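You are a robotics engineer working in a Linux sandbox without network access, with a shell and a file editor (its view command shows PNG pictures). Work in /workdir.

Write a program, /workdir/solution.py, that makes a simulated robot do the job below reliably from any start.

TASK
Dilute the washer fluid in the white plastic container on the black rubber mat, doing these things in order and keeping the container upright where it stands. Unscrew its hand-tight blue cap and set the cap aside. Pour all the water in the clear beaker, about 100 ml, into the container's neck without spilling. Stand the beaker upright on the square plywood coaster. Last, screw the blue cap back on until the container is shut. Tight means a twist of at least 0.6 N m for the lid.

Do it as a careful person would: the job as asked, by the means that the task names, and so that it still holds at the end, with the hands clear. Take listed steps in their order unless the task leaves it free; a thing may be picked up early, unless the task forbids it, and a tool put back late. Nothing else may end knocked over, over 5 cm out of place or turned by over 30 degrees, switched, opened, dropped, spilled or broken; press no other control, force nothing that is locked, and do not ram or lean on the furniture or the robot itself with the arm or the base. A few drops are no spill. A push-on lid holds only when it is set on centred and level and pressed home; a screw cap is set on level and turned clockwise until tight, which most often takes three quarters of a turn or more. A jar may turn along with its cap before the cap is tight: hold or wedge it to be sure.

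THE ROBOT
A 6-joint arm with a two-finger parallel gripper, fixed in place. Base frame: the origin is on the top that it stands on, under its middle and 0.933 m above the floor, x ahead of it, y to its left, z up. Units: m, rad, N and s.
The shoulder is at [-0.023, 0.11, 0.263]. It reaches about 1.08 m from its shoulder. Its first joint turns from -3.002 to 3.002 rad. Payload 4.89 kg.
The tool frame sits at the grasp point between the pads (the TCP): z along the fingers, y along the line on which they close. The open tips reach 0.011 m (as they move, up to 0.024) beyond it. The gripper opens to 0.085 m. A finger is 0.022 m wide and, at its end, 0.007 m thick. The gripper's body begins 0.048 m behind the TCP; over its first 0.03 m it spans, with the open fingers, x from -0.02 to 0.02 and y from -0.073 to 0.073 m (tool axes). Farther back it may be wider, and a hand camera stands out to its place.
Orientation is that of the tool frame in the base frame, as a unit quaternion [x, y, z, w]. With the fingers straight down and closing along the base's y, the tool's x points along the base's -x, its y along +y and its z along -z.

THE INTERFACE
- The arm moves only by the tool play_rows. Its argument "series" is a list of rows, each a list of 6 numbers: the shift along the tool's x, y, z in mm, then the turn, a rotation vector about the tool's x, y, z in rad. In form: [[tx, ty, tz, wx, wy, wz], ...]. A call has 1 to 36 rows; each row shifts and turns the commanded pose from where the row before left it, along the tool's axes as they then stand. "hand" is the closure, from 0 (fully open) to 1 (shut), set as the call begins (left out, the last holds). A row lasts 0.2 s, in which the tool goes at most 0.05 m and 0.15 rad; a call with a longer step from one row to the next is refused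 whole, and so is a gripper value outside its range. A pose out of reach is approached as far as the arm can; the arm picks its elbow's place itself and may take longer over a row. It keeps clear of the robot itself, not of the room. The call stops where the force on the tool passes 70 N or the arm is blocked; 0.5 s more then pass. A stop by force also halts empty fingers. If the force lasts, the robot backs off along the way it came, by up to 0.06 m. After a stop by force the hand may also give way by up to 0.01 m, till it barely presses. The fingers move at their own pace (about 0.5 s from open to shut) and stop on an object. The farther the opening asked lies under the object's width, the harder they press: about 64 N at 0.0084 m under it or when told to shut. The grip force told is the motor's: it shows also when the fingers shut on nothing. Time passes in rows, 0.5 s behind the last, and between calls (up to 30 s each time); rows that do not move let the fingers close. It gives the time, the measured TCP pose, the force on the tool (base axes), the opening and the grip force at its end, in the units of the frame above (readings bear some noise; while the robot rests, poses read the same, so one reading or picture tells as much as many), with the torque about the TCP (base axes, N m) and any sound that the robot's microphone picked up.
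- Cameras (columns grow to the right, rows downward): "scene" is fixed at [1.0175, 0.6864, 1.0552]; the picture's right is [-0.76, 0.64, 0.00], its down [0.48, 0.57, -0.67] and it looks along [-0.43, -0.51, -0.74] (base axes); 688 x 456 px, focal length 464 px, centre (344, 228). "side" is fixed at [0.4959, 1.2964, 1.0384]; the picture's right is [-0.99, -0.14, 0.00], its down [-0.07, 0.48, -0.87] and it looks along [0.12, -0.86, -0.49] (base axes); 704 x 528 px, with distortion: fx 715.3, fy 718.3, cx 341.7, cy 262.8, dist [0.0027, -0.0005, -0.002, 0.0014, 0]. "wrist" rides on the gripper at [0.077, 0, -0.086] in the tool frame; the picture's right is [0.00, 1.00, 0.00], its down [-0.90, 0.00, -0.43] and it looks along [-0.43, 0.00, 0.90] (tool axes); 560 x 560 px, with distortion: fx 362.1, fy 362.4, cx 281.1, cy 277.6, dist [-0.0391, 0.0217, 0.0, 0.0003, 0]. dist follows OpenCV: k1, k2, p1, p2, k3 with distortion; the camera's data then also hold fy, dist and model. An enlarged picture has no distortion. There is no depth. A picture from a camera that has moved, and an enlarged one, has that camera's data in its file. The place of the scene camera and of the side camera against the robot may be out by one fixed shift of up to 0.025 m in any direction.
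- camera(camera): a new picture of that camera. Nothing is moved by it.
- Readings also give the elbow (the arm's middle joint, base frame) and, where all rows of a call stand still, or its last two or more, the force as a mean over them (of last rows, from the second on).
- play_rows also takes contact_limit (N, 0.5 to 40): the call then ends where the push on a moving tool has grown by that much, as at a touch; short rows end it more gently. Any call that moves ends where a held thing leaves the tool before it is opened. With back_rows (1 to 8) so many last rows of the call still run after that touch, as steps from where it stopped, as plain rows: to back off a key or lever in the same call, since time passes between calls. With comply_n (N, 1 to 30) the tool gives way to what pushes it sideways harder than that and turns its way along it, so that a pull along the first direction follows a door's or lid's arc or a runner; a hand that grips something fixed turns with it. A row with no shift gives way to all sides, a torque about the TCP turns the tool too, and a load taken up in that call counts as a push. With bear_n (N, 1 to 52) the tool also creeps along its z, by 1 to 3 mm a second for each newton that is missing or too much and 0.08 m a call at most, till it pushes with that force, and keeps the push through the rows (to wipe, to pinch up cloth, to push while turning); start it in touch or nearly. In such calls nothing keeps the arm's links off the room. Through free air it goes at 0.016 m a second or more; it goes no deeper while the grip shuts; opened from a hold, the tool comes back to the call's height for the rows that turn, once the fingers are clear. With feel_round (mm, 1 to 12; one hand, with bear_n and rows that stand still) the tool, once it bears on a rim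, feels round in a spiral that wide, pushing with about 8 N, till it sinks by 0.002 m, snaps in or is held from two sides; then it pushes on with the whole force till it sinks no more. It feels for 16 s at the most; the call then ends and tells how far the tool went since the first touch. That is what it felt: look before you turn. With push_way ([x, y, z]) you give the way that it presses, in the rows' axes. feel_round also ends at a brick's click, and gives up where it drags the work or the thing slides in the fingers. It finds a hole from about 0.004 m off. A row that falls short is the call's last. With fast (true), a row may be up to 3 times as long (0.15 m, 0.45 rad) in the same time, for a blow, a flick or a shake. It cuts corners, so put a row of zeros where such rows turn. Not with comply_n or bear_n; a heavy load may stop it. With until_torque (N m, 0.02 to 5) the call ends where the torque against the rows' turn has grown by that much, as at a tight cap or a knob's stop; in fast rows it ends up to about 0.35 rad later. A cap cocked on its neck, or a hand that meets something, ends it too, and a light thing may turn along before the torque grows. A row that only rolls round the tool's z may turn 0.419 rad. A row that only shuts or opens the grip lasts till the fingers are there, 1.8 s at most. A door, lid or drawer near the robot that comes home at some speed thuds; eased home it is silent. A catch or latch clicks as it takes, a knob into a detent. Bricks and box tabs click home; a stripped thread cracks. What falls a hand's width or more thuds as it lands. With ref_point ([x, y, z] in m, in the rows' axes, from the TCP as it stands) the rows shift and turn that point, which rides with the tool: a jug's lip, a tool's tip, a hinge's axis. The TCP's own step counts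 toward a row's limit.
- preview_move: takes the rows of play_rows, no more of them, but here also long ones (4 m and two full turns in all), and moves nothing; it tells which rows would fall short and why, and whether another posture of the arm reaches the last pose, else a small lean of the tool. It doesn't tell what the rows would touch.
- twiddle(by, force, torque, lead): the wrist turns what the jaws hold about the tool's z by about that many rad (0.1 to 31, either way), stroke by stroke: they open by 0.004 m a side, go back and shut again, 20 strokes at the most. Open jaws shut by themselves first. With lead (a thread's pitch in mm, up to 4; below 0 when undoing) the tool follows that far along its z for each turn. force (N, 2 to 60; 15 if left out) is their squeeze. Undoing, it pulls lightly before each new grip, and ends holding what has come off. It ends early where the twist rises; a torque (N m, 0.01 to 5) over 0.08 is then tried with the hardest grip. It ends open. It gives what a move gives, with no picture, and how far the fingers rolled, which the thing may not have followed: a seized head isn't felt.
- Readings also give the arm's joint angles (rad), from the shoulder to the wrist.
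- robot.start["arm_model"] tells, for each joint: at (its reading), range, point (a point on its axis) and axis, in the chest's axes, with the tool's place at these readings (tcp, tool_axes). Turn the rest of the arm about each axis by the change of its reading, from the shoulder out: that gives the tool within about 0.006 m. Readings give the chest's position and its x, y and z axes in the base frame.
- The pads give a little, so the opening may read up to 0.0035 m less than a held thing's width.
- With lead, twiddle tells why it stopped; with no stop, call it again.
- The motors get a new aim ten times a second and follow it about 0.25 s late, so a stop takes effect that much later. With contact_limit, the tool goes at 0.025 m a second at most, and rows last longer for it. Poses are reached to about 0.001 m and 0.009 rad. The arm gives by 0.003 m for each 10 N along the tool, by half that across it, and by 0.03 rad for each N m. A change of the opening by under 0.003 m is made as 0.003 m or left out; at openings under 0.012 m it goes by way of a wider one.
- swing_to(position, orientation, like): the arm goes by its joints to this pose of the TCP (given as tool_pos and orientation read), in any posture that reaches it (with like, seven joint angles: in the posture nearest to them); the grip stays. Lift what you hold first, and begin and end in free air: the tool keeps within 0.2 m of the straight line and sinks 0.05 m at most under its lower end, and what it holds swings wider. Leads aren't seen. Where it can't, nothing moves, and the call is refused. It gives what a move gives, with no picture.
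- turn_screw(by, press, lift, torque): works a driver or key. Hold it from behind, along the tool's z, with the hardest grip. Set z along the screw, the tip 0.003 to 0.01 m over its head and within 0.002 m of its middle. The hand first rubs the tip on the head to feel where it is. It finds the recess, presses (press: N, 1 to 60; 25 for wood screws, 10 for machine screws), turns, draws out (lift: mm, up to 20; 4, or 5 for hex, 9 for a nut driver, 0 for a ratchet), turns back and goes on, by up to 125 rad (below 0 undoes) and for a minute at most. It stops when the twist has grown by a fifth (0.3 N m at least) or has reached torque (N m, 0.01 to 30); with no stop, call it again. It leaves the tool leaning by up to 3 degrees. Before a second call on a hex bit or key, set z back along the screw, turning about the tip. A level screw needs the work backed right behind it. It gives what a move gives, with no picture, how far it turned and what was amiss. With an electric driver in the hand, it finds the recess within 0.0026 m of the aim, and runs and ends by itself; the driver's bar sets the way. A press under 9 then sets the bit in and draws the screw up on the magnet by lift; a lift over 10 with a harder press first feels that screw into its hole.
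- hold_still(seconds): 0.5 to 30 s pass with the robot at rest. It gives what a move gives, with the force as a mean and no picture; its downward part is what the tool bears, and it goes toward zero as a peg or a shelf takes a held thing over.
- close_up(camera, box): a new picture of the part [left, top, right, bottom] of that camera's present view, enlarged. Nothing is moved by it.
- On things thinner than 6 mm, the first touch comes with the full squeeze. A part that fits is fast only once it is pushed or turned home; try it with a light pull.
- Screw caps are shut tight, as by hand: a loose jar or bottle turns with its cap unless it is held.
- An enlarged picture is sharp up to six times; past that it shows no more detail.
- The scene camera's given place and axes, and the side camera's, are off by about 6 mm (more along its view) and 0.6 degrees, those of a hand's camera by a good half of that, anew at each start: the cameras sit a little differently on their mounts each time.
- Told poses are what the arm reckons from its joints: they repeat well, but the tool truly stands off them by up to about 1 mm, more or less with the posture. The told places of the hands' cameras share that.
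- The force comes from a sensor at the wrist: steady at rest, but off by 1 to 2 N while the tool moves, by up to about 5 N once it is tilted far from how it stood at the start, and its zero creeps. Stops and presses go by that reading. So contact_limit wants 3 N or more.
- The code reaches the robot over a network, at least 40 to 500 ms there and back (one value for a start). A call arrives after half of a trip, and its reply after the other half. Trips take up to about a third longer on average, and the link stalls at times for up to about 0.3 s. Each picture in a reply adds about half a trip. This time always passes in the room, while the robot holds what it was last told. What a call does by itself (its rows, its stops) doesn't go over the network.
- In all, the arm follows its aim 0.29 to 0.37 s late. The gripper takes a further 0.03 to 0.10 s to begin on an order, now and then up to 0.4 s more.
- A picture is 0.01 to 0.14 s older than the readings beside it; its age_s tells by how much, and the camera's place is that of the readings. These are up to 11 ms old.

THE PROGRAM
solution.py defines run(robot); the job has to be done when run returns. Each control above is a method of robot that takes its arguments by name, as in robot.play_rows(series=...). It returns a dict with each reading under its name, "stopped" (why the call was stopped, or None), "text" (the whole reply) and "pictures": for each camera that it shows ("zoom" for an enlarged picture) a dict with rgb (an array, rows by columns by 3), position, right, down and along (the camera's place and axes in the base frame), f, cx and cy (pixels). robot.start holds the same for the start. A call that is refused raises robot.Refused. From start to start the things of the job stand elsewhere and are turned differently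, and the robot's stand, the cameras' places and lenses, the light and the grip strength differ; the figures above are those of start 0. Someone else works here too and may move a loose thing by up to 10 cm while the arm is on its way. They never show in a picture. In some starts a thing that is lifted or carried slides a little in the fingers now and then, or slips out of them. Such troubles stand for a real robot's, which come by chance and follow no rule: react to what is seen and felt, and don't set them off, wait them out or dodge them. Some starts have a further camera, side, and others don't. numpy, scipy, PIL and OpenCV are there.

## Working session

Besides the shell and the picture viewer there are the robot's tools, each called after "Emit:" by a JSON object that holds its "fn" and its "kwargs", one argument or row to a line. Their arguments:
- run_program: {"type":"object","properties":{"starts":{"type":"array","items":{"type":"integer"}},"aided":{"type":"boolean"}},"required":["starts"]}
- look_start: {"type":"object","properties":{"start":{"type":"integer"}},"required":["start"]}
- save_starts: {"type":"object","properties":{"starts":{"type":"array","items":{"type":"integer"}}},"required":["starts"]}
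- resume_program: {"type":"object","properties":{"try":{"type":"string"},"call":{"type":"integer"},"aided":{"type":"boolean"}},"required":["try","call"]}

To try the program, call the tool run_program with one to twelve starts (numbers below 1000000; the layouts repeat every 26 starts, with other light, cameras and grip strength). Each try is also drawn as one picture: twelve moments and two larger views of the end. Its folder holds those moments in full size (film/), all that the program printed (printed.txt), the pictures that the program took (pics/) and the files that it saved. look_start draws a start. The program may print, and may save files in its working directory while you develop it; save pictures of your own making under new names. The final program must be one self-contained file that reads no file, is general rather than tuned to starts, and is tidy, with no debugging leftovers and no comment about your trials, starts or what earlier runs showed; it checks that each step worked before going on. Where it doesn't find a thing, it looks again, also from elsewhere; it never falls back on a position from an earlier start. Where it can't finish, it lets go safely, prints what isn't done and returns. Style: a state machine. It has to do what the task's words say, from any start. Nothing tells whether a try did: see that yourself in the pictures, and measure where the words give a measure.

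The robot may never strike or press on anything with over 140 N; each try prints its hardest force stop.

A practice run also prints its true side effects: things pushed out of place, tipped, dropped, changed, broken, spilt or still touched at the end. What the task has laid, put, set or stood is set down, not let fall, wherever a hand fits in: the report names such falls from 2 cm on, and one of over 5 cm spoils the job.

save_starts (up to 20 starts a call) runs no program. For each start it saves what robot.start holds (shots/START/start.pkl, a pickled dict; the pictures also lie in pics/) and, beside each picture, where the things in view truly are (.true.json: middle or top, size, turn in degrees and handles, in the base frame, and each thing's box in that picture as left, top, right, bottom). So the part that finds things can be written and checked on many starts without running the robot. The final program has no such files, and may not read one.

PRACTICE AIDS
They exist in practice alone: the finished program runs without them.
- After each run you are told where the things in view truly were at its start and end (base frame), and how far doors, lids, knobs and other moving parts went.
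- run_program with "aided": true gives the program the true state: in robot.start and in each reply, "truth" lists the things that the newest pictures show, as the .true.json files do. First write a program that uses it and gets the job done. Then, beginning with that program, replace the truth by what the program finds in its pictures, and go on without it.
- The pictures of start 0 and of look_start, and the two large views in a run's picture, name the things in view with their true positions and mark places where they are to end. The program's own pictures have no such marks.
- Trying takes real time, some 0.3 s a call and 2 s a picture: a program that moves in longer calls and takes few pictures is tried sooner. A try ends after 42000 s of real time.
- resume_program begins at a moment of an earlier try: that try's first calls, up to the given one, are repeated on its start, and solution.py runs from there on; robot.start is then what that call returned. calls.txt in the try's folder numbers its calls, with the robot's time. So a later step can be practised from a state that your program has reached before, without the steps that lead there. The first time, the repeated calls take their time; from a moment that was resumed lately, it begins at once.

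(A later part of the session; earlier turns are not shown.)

View /workdir/work/m_scene0.png

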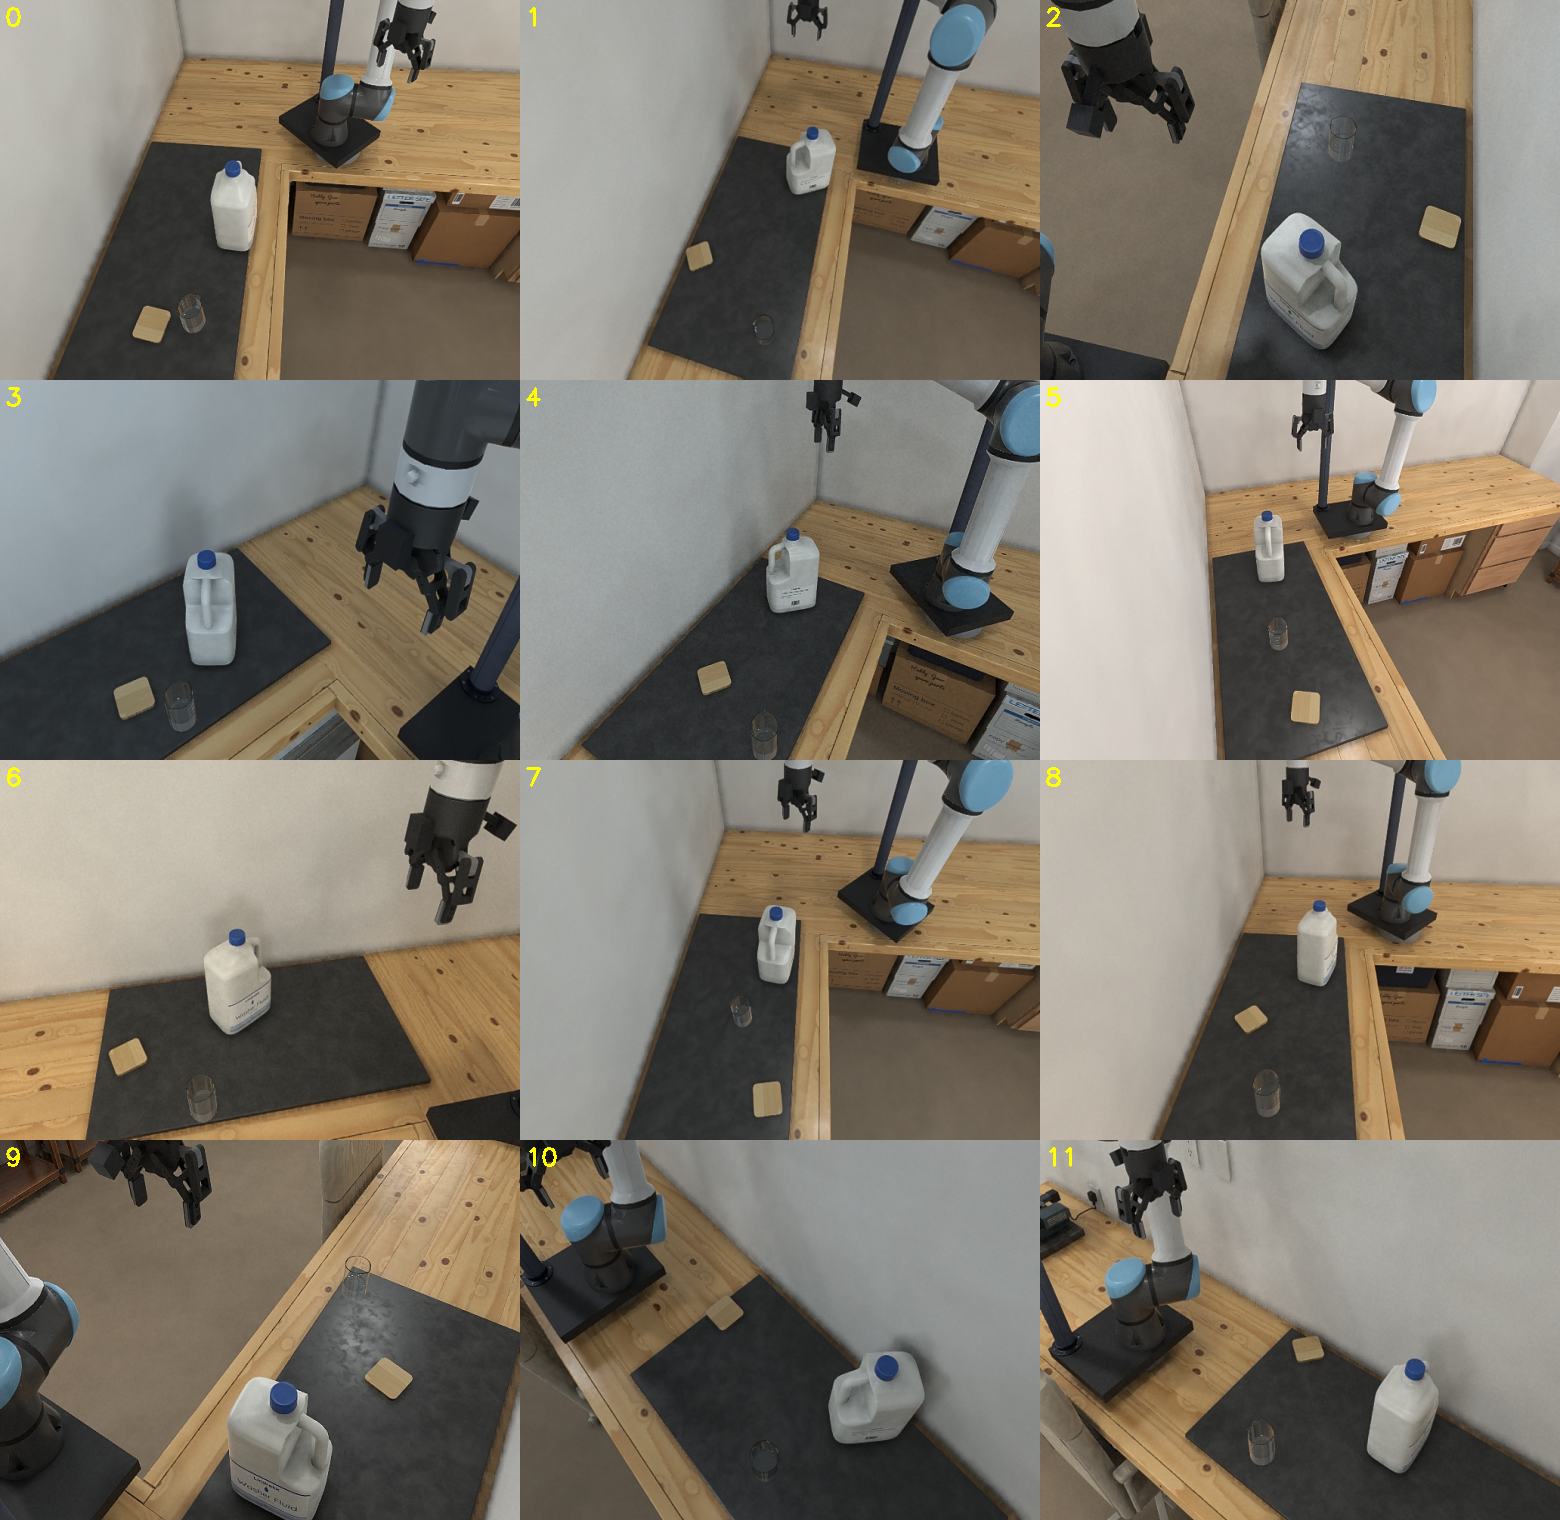

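View /workdir/work/m_side0.png

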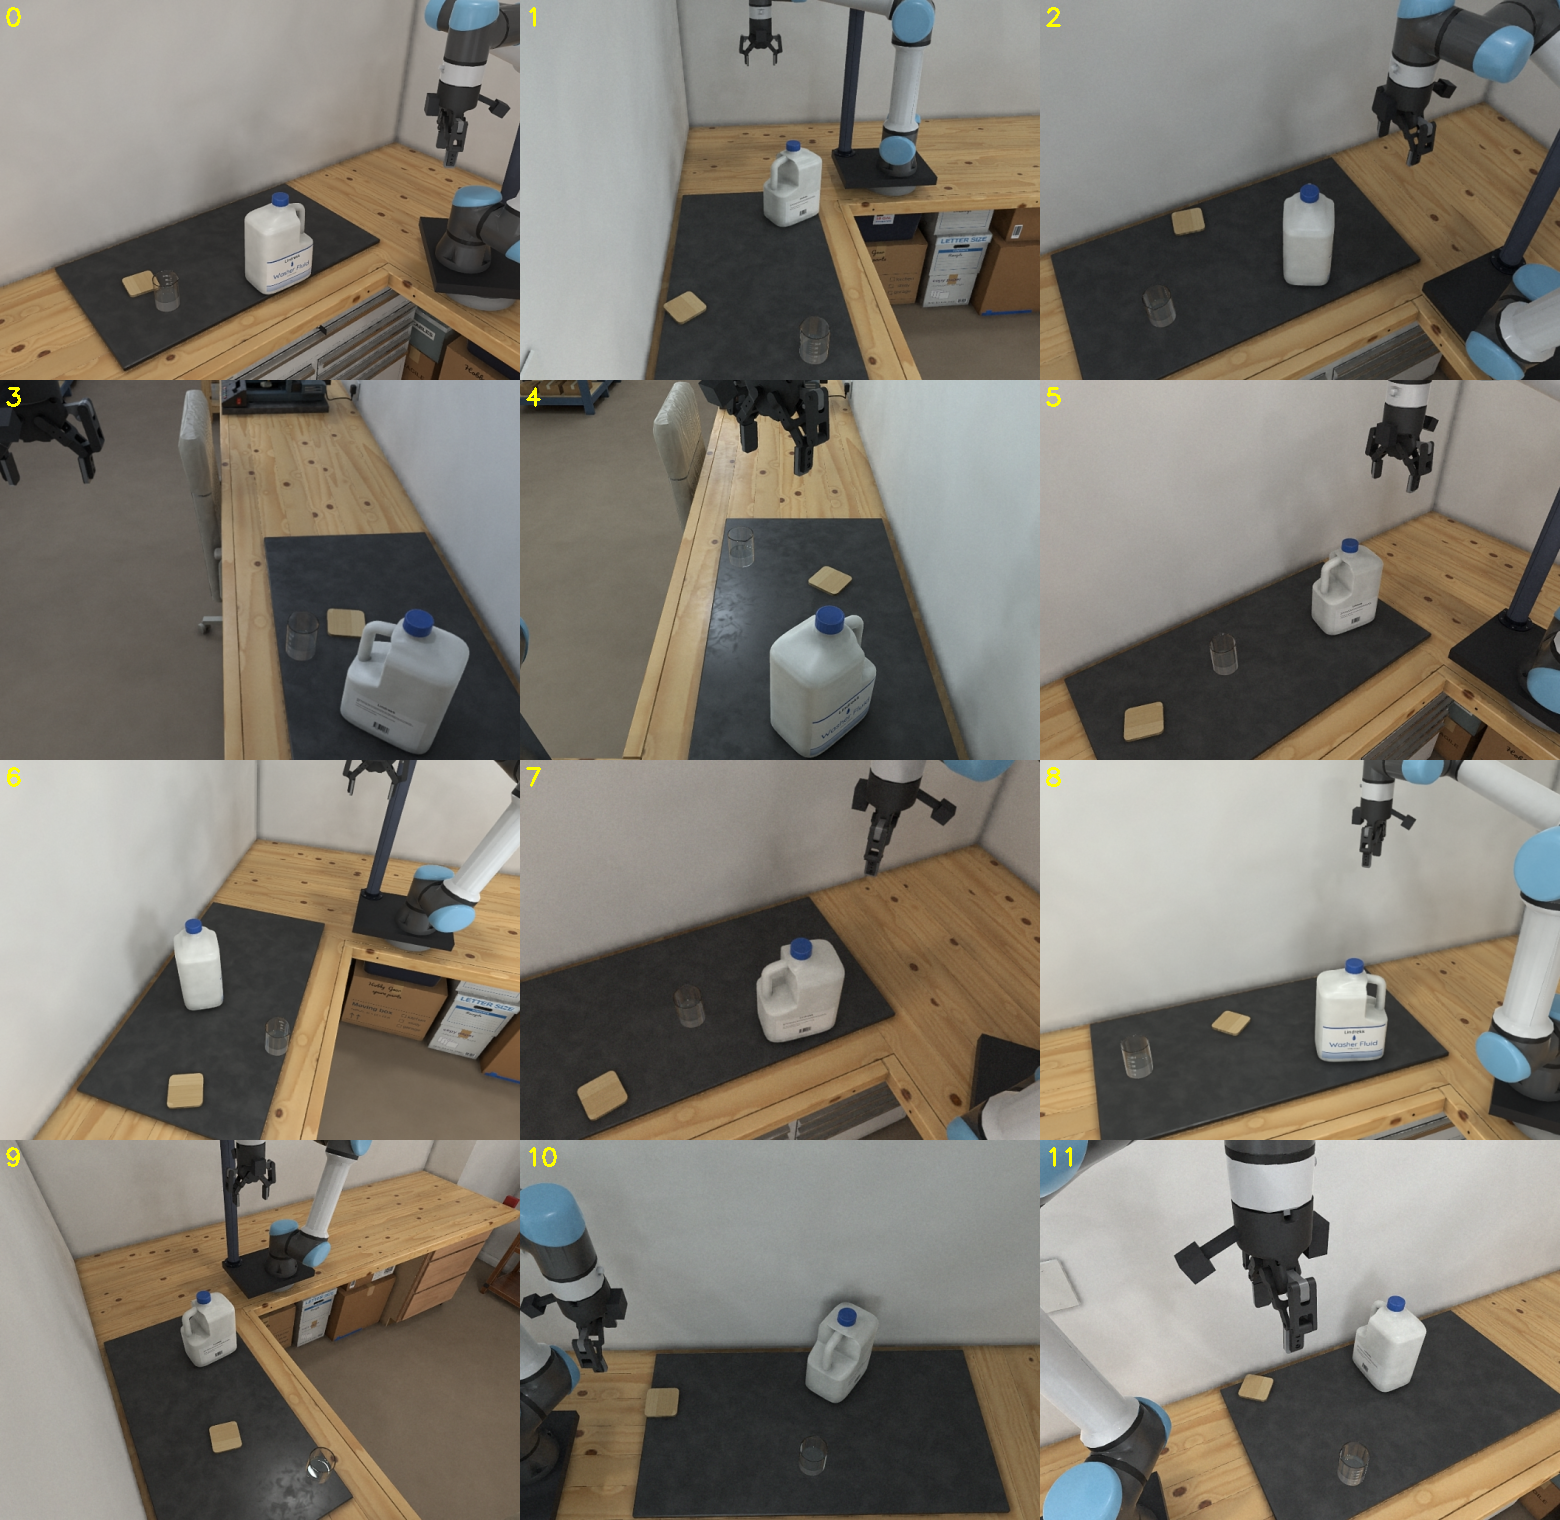

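View /workdir/work/m_scene1.png

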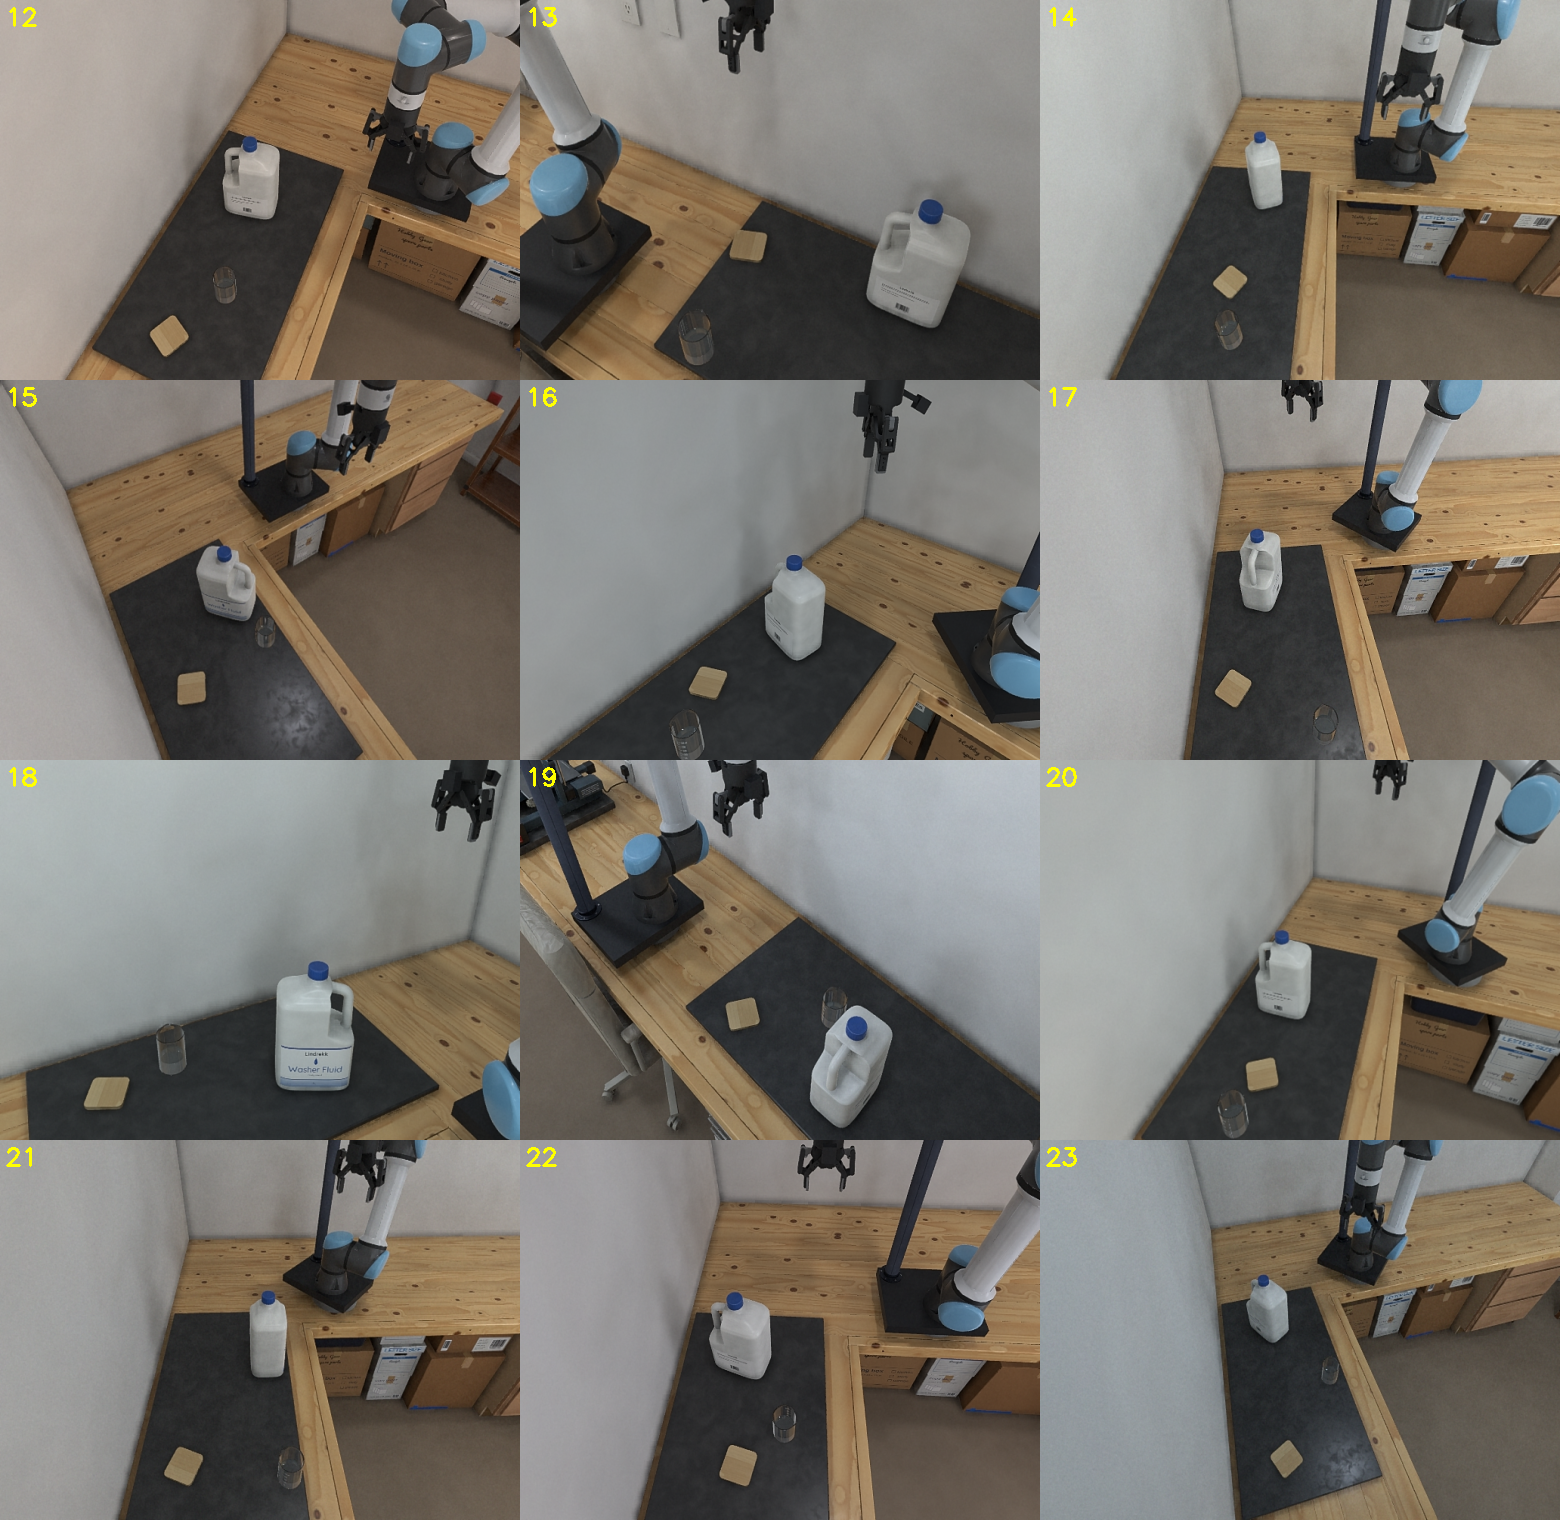

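```bash
cd /workdir; python3 -c "
import pickle,numpy as np,cv2,json
ims=[]
for i in range(20):
  for cam in ['scene','side']:
        s=pickle.load(open(f'shots/{i}/start.pkl','rb'))
        d=json.load(open(f'shots/{i}/pics/000_{cam}.true.json'))
        im=np.zeros((190,190,3),np.uint8)
        for t in d['things']:
            if t['name']=='water beaker':
                b=t['box']; c=((b[0]+b[2])/2,(b[1]+b[3])/2)
                im=cv2.resize(cv2.getRectSubPix(s['pictures'][cam]['rgb'][...,::-1].copy(),(90,90),c),(190,190),interpolation=cv2.INTER_CUBIC)
        cv2.putText(im,str(i),(5,25),0,0.6,(0,255,255),1); ims.append(im)
cv2.imwrite('work/beakers.png',np.vstack([np.hstack(ims[r*8:r*8+8]) for r in range(5)]))
"
```

```text
(no output)
```

View /workdir/work/beakers.png

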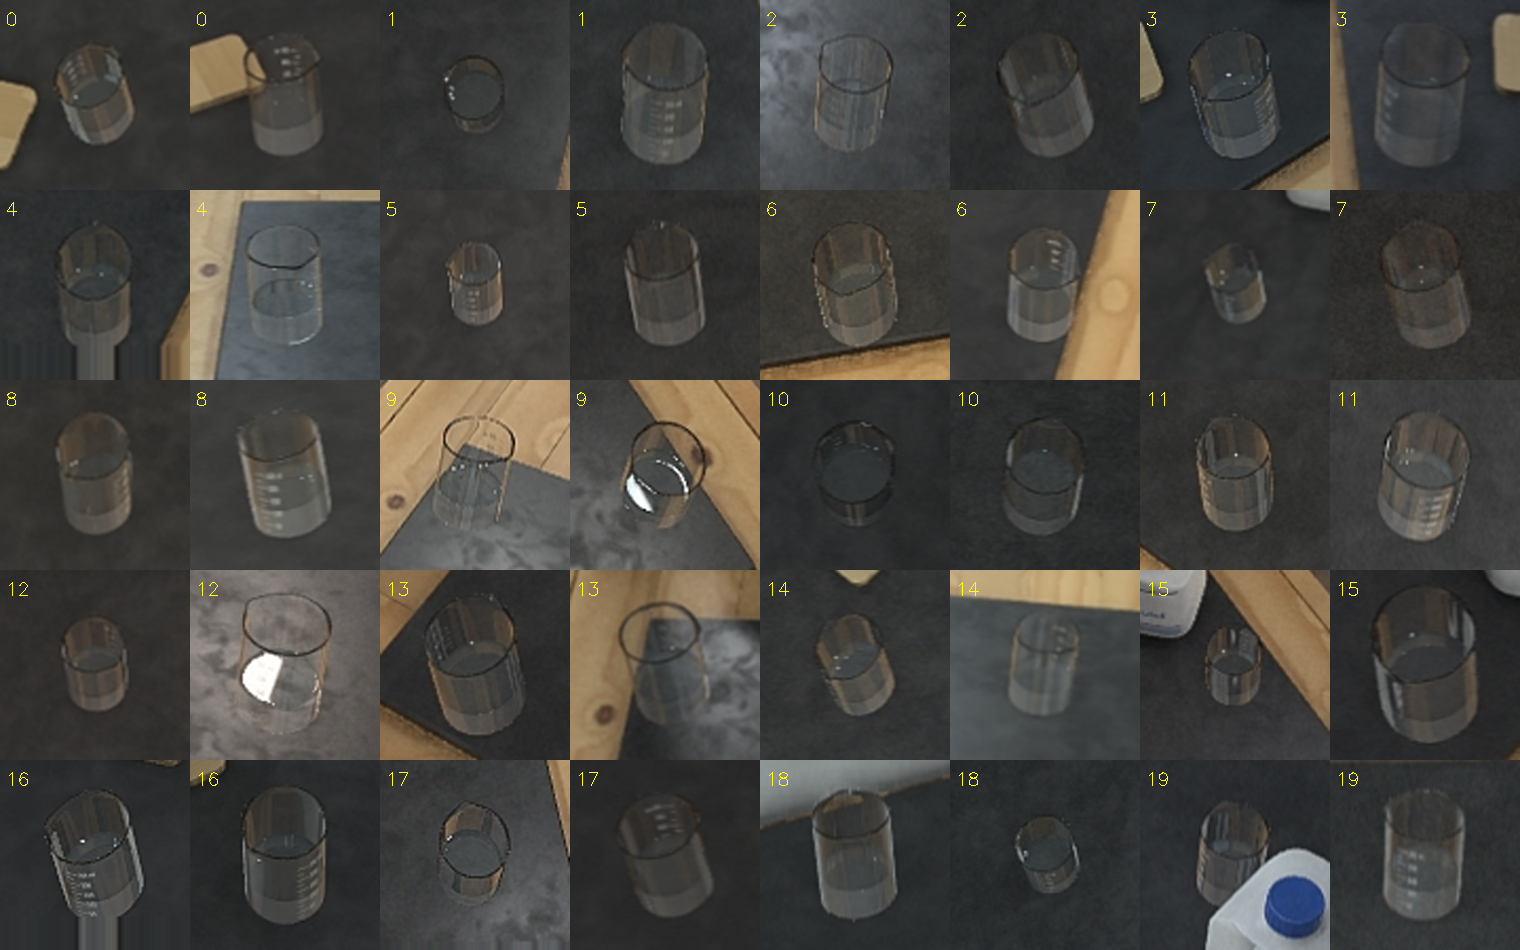

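```bash
mkdir -p /workdir/dev && cd /workdir/dev && cat > exp_base.py <<'EOF'
import numpy as np, cv2, pickle, time
from scipy.spatial.transform import Rotation as Rot
np.set_printoptions(precision=4, suppress=True, linewidth=160)
UP=np.array([0,0,1.])
def pose(R,p):
    T=np.eye(4); T[:3,:3]=R; T[:3,3]=p; return T
def rot(v): return Rot.from_rotvec(v).as_matrix()
def aim(az,pitch):
    """tool z along azimuth az, pitched down; camera (tool x) on the upper/outer side"""
    h=np.array([np.cos(az),np.sin(az),0]); z=h*np.cos(pitch)-UP*np.sin(pitch); x=h*np.sin(pitch)+UP*np.cos(pitch)
    return np.column_stack([x,np.cross(z,x),z])
def ik(T,br=1):
    z=T[:3,2]; W=T[:3,3]-0.242*z-np.array([0.06,0,0.263]); rho=np.hypot(W[0],W[1])
    th=np.arctan2(W[1],W[0])-np.arcsin(0.134/rho); r=np.array([np.cos(th),np.sin(th),0]); n=np.array([-np.sin(th),np.cos(th),0])
    u=np.cross(z,n); u*=br/np.linalg.norm(u); V=W-0.1*u; a,b=V@r,V[2]
    c=(a*a+b*b-0.425**2-0.392**2)/(2*0.425*0.392)
    if abs(c)>1: return None
    q4=np.arccos(c); q2=np.arctan2(a,b)-np.arctan2(0.392*np.sin(q4),0.425+0.392*c)
    q5=q2+q4+np.pi/2-np.arctan2(u@r,u[2]); q5=(q5+1.335)%(2*np.pi)-1.335
    q6=br*np.arccos(z@n); x=T[:3,0]; q7=np.arctan2(-x@np.cross(z,u),-x@u)
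    return np.array([th,q2,0,q4,q5,q6,q7])
class X:
    def __init__(s,robot):
        s.r=robot; s.last=robot.start; s.truth={}; s.n=0; s.note(robot.start,'start')
    def note(s,o,tag=''):
        s.last=o if 'tool_pos' in o else s.last
        tr=o.get('truth') or []
        if isinstance(tr,dict): tr=tr.get('things',[])
        for t in tr: s.truth[t['name']]=t
        if 'tool_pos' in o:
            print(tag,'t=%.1f'%o['clock'],'p',o['tool_pos'],'F',o['ft_force'],'M',o['wrist_torque'],'w',o['width'],'g',o['grip_force'],'q',o['joint angles'],'STOP' if o['stopped'] else '',o['stopped'] or '',list(o['pictures']))
        return o
    @property
    def T(s): return pose(Rot.from_quat(s.last['orientation']).as_matrix(),s.last['tool_pos'])
    def rows(s,Ts,T0=None):
        T=s.T if T0 is None else T0; out=[]
        for N in Ts:
            D=np.linalg.inv(T)@N; out.append([*(D[:3,3]*1000),*Rot.from_matrix(D[:3,:3]).as_rotvec()]); T=N
        return [[float(v) for v in r] for r in out]
    def play(s,Ts,tag='',**k):
        for i in range(0,len(Ts),36):
            o=s.note(s.r.play_rows(series=s.rows(Ts[i:i+36]),**k),tag)
            if o['stopped']: break
        return o
    def line(s,B,step=0.04,turn=0.12,A=None):
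        A=s.T if A is None else A; w=Rot.from_matrix(A[:3,:3].T@B[:3,:3]).as_rotvec(); d=B[:3,3]-A[:3,3]
        n=int(max(np.linalg.norm(d)/step,np.linalg.norm(w)/turn))+1
        return [pose(A[:3,:3]@rot(w*t),A[:3,3]+d*t) for t in np.arange(1,n+1)/n]
    def go(s,B,tag='',step=0.04,turn=0.12,**k):
        o=s.play(s.line(B,step,turn),tag,**k)
        E=np.linalg.inv(B)@s.T; print('     err mm',E[:3,3]*1000,'rad',Rot.from_matrix(E[:3,:3]).as_rotvec())
        return o
    def swing(s,B,br=1,tag='swing'):
        return s.note(s.r.swing_to(position=B[:3,3].tolist(),orientation=Rot.from_matrix(B[:3,:3]).as_quat().tolist(),like=ik(B,br).tolist()),tag)
    def hand(s,w,tag='hand'):
        return s.note(s.r.play_rows(series=[[0]*6],hand=float(np.clip(1-w/0.085,0,1))),tag)
    def cam(s,c='wrist'):
        return s.note(s.r.camera(camera=c),'cam')
EOF
cat > e1.py <<'EOF'
def run(robot):
    x=X(robot); print(robot.start.get('truth'))
    c=np.array(x.truth['washer fluid container']['centre']); c[2]=0.303
    az=np.arctan2(c[1],c[0]-0.06)
    R=aim(az+np.pi,np.pi/2)
    print(ik(x.T))
    o=x.go(pose(R,c+[0,0,0.12]),'above'); print(o['text']); print(o.keys())
    o=x.cam(); print(o['text'], o.keys(), o.get('truth'))
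    x.go(pose(R,c+[0,0,0.04]),'above'); x.cam()
    o=robot.close_up(camera='wrist',box=[180,200,380,400]); print({k:v for k,v in o['pictures']['zoom'].items() if k!='rgb'}, o['pictures']['zoom']['rgb'].shape)
    x.go(pose(R,c+[0,0,-0.004]),'down',step=0.01); x.cam()
    o=x.hand(0.0); print(o['text']); x.cam()
    for i in range(6):
        o=x.note(robot.play_rows(series=[[0,0,0,0,0,-0.05]]*2),'turn'); print(o['text'])
    x.cam('scene')
    for i in range(6):
        o=x.note(robot.play_rows(series=[[0,0,-0.15,0,0,-0.2]]*2),'turn')
    x.cam('scene')
    o=x.note(robot.twiddle(by=-12,force=30,lead=-3),'twiddle'); print(o['text'])
    x.cam()
    T=x.T; T[2,3]+=0.05; x.go(T,'lift',step=0.01); o=x.cam(); print(o['truth'])
    o=x.cam('scene'); print(o['truth'])
EOF
cat exp_base.py e1.py > ../solution.py
```

```text
(no output)
```

Emit:
{"fn": "run_program", "kwargs": {
  "starts": [7],
  "aided": true
}}

```text
start 7: the program ran to its end; ended at 40 s after 28 calls; force stops 0; side effects: bulk cleaner/cap is still touched; picture: runs/003_start7/film.png
truly, at the start (base frame, m): washer fluid container middle [0.578, -0.155, 0.158], turned 37.0 degrees; water beaker middle [0.827, -0.061, 0.064], turned 125.0 degrees; blank coaster middle [0.915, 0.205, 0.02], turned 56.0 degrees; lid middle [0.578, -0.155, 0.292], turned 37.0 degrees
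truly, at the end (base frame, m): washer fluid container middle [0.578, -0.155, 0.158], turned 38.0 degrees; water beaker middle [0.827, -0.061, 0.064], turned 125.0 degrees; blank coaster middle [0.915, 0.205, 0.02], turned 56.0 degrees; lid middle [0.577, -0.155, 0.35], turned -3.0 degrees; rubber work mat middle [0.845, -0.11, 0.008], turned 135.0 degrees
 [0.17, -0.03, -0.05] w 0.0472 g 74.8 q [-0.539, 0.136, 0.0, 1.801, 1.941, 1.574, -3.063]   []
twiddle t=37.9 p [0.5772, -0.1537, 0.3086] F [0.0, -0.4, -0.6] M [0.05, -0.01, 0.0] w 0.0472 g 75.7 q [-0.538, 0.126, 0.0, 1.796, 1.927, 1.574, -2.716] STOP it has come off its thread and is still held []
clock: 37.9
tool_pos: [0.5772, -0.1537, 0.3086]
orientation: [0.886, -0.463, 0.003, 0.002]
ft_force: [0.0, -0.4, -0.6]
wrist_torque: [0.05, -0.01, 0.0]
width: 0.0472
grip_force: 75.7
joint angles: [-0.538, 0.126, 0.0, 1.796, 1.927, 1.574, -2.716]
elbow: [0.1092, -0.021, 0.6848]
chest position: [0.0001, -0.0002, 0.2632]
chest axes: [[1.0, 0.0, 0.0], [0.0, 1.0, 0.0], [0.0, 0.0, 1.0]]
fingers rolled: -2.793
strokes: 2
stopped: it has come off its thread and is still held
lift t=39.8 p [0.5769, -0.1536, 0.3584] F [0.2, -0.3, -0.5] M [0.05, 0.04, 0.0] w 0.0472 g 75.8 q [-0.538, 0.091, 0.0, 1.702, 1.799, 1.574, -2.716]   []
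     err mm [-0.2548  0.189   0.1983] rad [ 0.  0. -0.]
[{'name': 'washer fluid container', 'centre': [0.578, -0.155, 0.158], 'size': [0.185, 0.128, 0.283], 'yaw': 38.0, 'tilt': 0, 'foot_top_z': [0.016, 0.299], 'handles': [[0.639, -0.108, 0.198]]}, {'name': 'water beaker', 'centre': [0.827, -0.061, 0.064], 'size': [0.075, 0.071, 0.095], 'yaw': 125.0, 'tilt': 0, 'foot_top_z': [0.016, 0.111]}, {'name': 'blank coaster', 'centre': [0.915, 0.205, 0.02], 'size': [0.09, 0.09, 0.008], 'yaw': 56.0, 'tilt': 0, 'foot_top_z': [0.016, 0.024]}, {'name': 'lid', 'centre': [0.577, -0.155, 0.35], 'size': [0.048, 0.048, 0.022], 'yaw': -3.0, 'tilt': 1, 'foot_top_z': [0.338, 0.361]}, {'name': 'rubber work mat', 'centre': [0.845, -0.11, 0.008], 'size': [0.5, 0.93, 0.016], 'yaw': 135.0, 'tilt': 0, 'foot_top_z': [0.0, 0.016]}]
[{'name': 'washer fluid container', 'centre': [0.578, -0.155, 0.158], 'size': [0.185, 0.128, 0.283], 'yaw': 38.0, 'tilt': 0, 'foot_top_z': [0.016, 0.299], 'handles': [[0.639, -0.108, 0.198]]}, {'name': 'water beaker', 'centre': [0.827, -0.061, 0.064], 'size': [0.075, 0.071, 0.095], 'yaw': 125.0, 'tilt': 0, 'foot_top_z': [0.016, 0.111]}, {'name': 'blank coaster', 'centre': [0.915, 0.205, 0.02], 'size': [0.09, 0.09, 0.008], 'yaw': 56.0, 'tilt': 0, 'foot_top_z': [0.016, 0.024]}, {'name': 'lid', 'centre': [0.577, -0.155, 0.35], 'size': [0.048, 0.048, 0.022], 'yaw': -3.0, 'tilt': 1, 'foot_top_z': [0.338, 0.361]}, {'name': 'rubber work mat', 'centre': [0.845, -0.11, 0.008], 'size': [0.5, 0.93, 0.016], 'yaw': 135.0, 'tilt': 0, 'foot_top_z': [0.0, 0.016]}]
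```

```bash
cd /workdir/runs/003_start7; ls -R . | head -70; cat printed.txt | grep -v -E "^(clock|tool_pos|orient|ft_|wrist_t|width|grip_f|joint|elbow|chest|\[\{)" | cut -c1-330; head -c 600 calls.txt
```

```text
.:
calls.txt
film
film.png
pics
printed.txt
solution.py

./film:
00_0s.png
01_5s.png
02_5s.png
03_10s.png
04_14s.png
05_19s.png
06_19s.png
07_20s.png
08_38s.png
09_40s.png
10_40s.png
11_40s.png

./pics:
000_scene.json
000_scene.png
000_side.json
000_side.png
000_wrist.json
000_wrist.png
002_wrist.json
002_wrist.png
004_wrist.json
004_wrist.png
005_zoom.json
005_zoom.png
007_wrist.json
007_wrist.png
010_wrist.json
010_wrist.png
018_scene.json
018_scene.png
026_scene.json
026_scene.png
029_wrist.json
029_wrist.png
031_wrist.json
031_wrist.png
032_scene.json
032_scene.png
start t=0.0 p [0.4668, -0.1875, 0.5527] F [0.0, 0.0, 0.0] M [0.0, 0.0, 0.0] w 0.0853 g 0.1 q [-0.737, -0.115, 0.0, 1.403, 1.288, 1.571, -0.737]   ['scene', 'wrist', 'side']
[-0.7365 -0.1166  0.      1.4045  1.2893  1.5695 -0.7365]
above t=1.7 p [0.5786, -0.1545, 0.4227] F [-0.5, -0.2, 0.2] M [0.02, -0.08, 0.01] w 0.0853 g 0.1 q [-0.539, 0.08, 0.0, 1.545, 1.62, 1.571, -0.25]   []
     err mm [-0.4315  0.651   0.3   ] rad [-0.0011  0.0062  0.0004]
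dict_keys(['stopped', 'text', 'clock', 'tool_pos', 'orientation', 'ft_force', 'wrist_torque', 'width', 'grip_force', 'joint angles', 'elbow', "joints allow a turn about the tool's z of", 'chest position', 'chest axes', 'truth', 'pictures'])
taken dict_keys(['stopped', 'text', 'taken', 'truth', 'pictures']) [{'name': 'washer fluid container', 'centre': [0.578, -0.155, 0.158], 'size': [0.185, 0.128, 0.283], 'yaw': 37.0, 'tilt': 0, 'foot_top_z': [0.016, 0.299], 'handles': [[0.639, -0.108, 0.198]]}, {'name': 'water beaker', 'centre': [0.827, -0.061, 0.064], 'size': [0.
above t=3.0 p [0.5782, -0.1558, 0.3432] F [0.2, 0.3, 0.1] M [-0.06, 0.02, 0.02] w 0.0853 g 0.0 q [-0.543, 0.105, 0.0, 1.728, 1.836, 1.569, -0.253]   []
     err mm [-0.4209 -0.7091 -0.2   ] rad [-0.0009 -0.0059 -0.0019]
{'position': array([ 0.5037, -0.1354,  0.4298]), 'right': array([ 0.286 ,  0.9582, -0.0002]), 'down': array([ 0.8624, -0.2572,  0.436 ]), 'along': array([ 0.4177, -0.1249, -0.8999]), 'f': 1006.8, 'cx': 283.1, 'cy': 216.9, 'age_s': 0.093} (560, 560, 3)
down t=5.0 p [0.5767, -0.1549, 0.2987] F [0.3, -0.4, 0.1] M [0.04, 0.03, 0.01] w 0.0853 g 0.0 q [-0.543, 0.134, 0.0, 1.812, 1.951, 1.569, -0.253]   []
     err mm [ 1.2741 -0.2769  0.3   ] rad [-0.0009 -0.0059 -0.0019]
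hand t=7.0 p [0.5774, -0.1542, 0.3] F [-0.5, 0.0, 2.6] M [0.08, 0.01, 0.01] w 0.0472 g 76.0 q [-0.541, 0.136, 0.0, 1.805, 1.941, 1.571, -0.251]   []
mean force: [-0.36, 0.32, 2.04]
turn t=8.2 p [0.5774, -0.1543, 0.3] F [-3.1, 3.1, 3.6] M [0.04, -0.03, -1.1] w 0.0472 g 75.6 q [-0.541, 0.136, 0.0, 1.805, 1.941, 1.571, -0.314]   []
turn t=9.3 p [0.5774, -0.1543, 0.3] F [-3.3, 2.7, 3.2] M [0.03, -0.06, -0.98] w 0.0472 g 75.3 q [-0.541, 0.136, 0.0, 1.805, 1.941, 1.569, -0.417]   []
turn t=10.4 p [0.5774, -0.1544, 0.3001] F [-0.6, 0.9, 3.0] M [-0.01, 0.0, -0.68] w 0.0472 g 75.4 q [-0.541, 0.136, 0.0, 1.805, 1.941, 1.569, -0.527]   []
turn t=11.4 p [0.5774, -0.1544, 0.3002] F [-0.3, 0.4, 2.3] M [0.04, 0.01, -0.39] w 0.0472 g 75.5 q [-0.541, 0.136, 0.0, 1.805, 1.941, 1.571, -0.634]   []
turn t=12.5 p [0.5773, -0.1545, 0.3002] F [-0.9, 0.1, 2.9] M [0.07, 0.02, -0.06] w 0.0472 g 75.4 q [-0.541, 0.138, 0.0, 1.803, 1.939, 1.573, -0.745]   []
turn t=13.6 p [0.5774, -0.1546, 0.3003] F [-0.6, 0.3, 2.4] M [0.1, 0.02, -0.04] w 0.0472 g 75.7 q [-0.541, 0.138, 0.0, 1.803, 1.936, 1.573, -0.843]   []
turn t=14.9 p [0.5772, -0.1549, 0.3004] F [-0.9, 0.1, 3.2] M [0.09, -0.04, -0.04] w 0.0472 g 74.8 q [-0.541, 0.138, 0.0, 1.801, 1.936, 1.571, -1.25]   []
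turn t=15.9 p [0.5775, -0.1551, 0.3006] F [-0.9, 0.8, 2.5] M [0.01, -0.03, -0.05] w 0.0472 g 75.1 q [-0.543, 0.138, 0.0, 1.801, 1.936, 1.571, -1.648]   []
turn t=17.0 p [0.5777, -0.1551, 0.3008] F [-1.2, 0.8, 2.7] M [0.01, -0.07, -0.04] w 0.0472 g 75.2 q [-0.541, 0.138, 0.0, 1.799, 1.936, 1.571, -2.046]   []
turn t=18.1 p [0.5781, -0.1551, 0.3011] F [2.3, -1.4, 2.5] M [0.06, 0.02, -0.05] w 0.0472 g 75.1 q [-0.541, 0.138, 0.0, 1.801, 1.937, 1.573, -2.445]   []
turn t=19.2 p [0.5783, -0.1549, 0.3013] F [2.2, -1.3, 3.0] M [0.06, -0.01, -0.04] w 0.0472 g 75.3 q [-0.539, 0.138, 0.0, 1.801, 1.939, 1.573, -2.843]   []
turn t=20.3 p [0.5784, -0.1548, 0.3015] F [0.2, -4.3, 2.7] M [0.17, -0.03, -0.05] w 0.0472 g 74.8 q [-0.539, 0.136, 0.0, 1.801, 1.941, 1.574, -3.063]   []
twiddle t=37.9 p [0.5772, -0.1537, 0.3086] F [0.0, -0.4, -0.6] M [0.05, -0.01, 0.0] w 0.0472 g 75.7 q [-0.538, 0.126, 0.0, 1.796, 1.927, 1.574, -2.716] STOP it has come off its thread and is still held []
fingers rolled: -2.793
strokes: 2
stopped: it has come off its thread and is still held
lift t=39.8 p [0.5769, -0.1536, 0.3584] F [0.2, -0.3, -0.5] M [0.05, 0.04, 0.0] w 0.0472 g 75.8 q [-0.538, 0.091, 0.0, 1.702, 1.799, 1.574, -2.716]   []
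     err mm [-0.2548  0.189   0.1983] rad [ 0.  0. -0.]
1 1.7 s play_rows
2 1.8 s camera
3 3.0 s play_rows
4 3.0 s camera
5 3.2 s close_up
6 5.0 s play_rows
7 5.0 s camera
8 7.0 s play_rows
9 7.1 s camera
10 8.2 s play_rows
11 9.3 s play_rows
12 10.4 s play_rows
13 11.4 s play_rows
14 12.5 s play_rows
15 13.6 s play_rows
16 13.7 s camera
17 14.9 s play_rows
18 15.9 s play_rows
19 17.0 s play_rows
20 18.1 s play_rows
21 19.2 s play_rows
22 20.3 s play_rows
23 20.4 s camera
24 37.9 s twiddle
25 38.0 s camera
26 39.8 s play_rows
27 39.9 s camera
28 40.0 s camera
```

View /workdir/runs/003_start7/film.png

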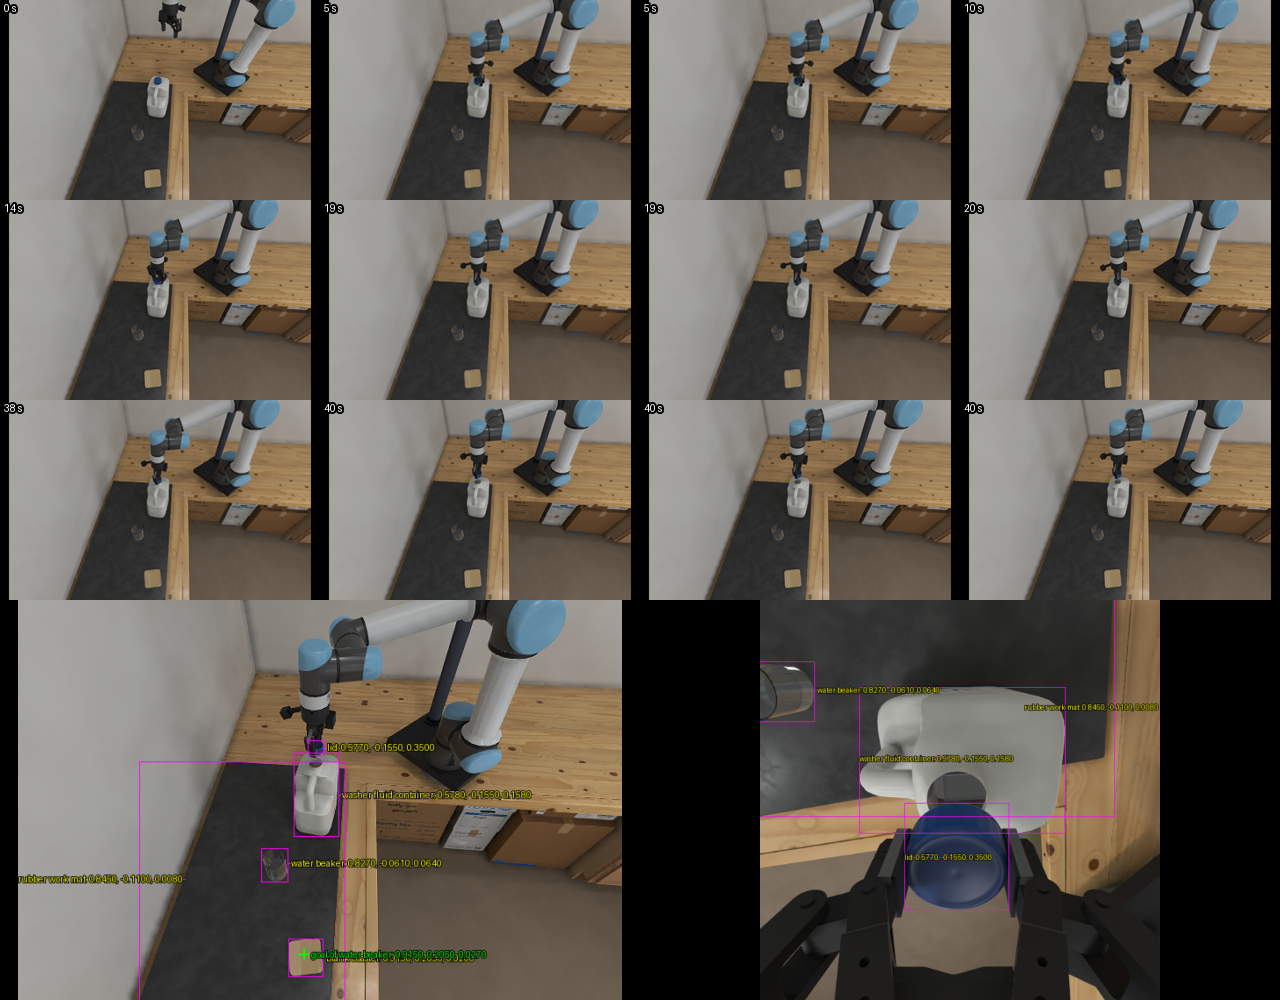

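```bash
cd /workdir/dev; cat > mont.py <<'EOF'
import sys,cv2,numpy as np,os
out,cols,w=sys.argv[1],int(sys.argv[2]),int(sys.argv[3]); ims=[]
for f in sys.argv[4:]:
    im=cv2.imread(f); im=cv2.resize(im,(w,int(w*im.shape[0]/im.shape[1])),interpolation=cv2.INTER_AREA if w<im.shape[1] else cv2.INTER_CUBIC)
    p=f.split('/'); cv2.putText(im,(p[-3][-8:]+' ' if len(p)>2 else '')+p[-1][:-4],(4,14),0,0.45,(0,255,255),1); ims.append(im)
h=max(i.shape[0] for i in ims); ims=[np.pad(i,((0,h-i.shape[0]),(0,0),(0,0))) for i in ims]
while len(ims)%cols: ims.append(ims[0]*0)
cv2.imwrite(out,np.vstack([np.hstack(ims[r:r+cols]) for r in range(0,len(ims),cols)]))
EOF
cd ../runs/003_start7/pics; python3 /workdir/dev/mont.py /workdir/work/a.png 3 500 002_wrist.png 004_wrist.png 005_zoom.png 007_wrist.png 010_wrist.png 029_wrist.png
```

```text
(no output)
```

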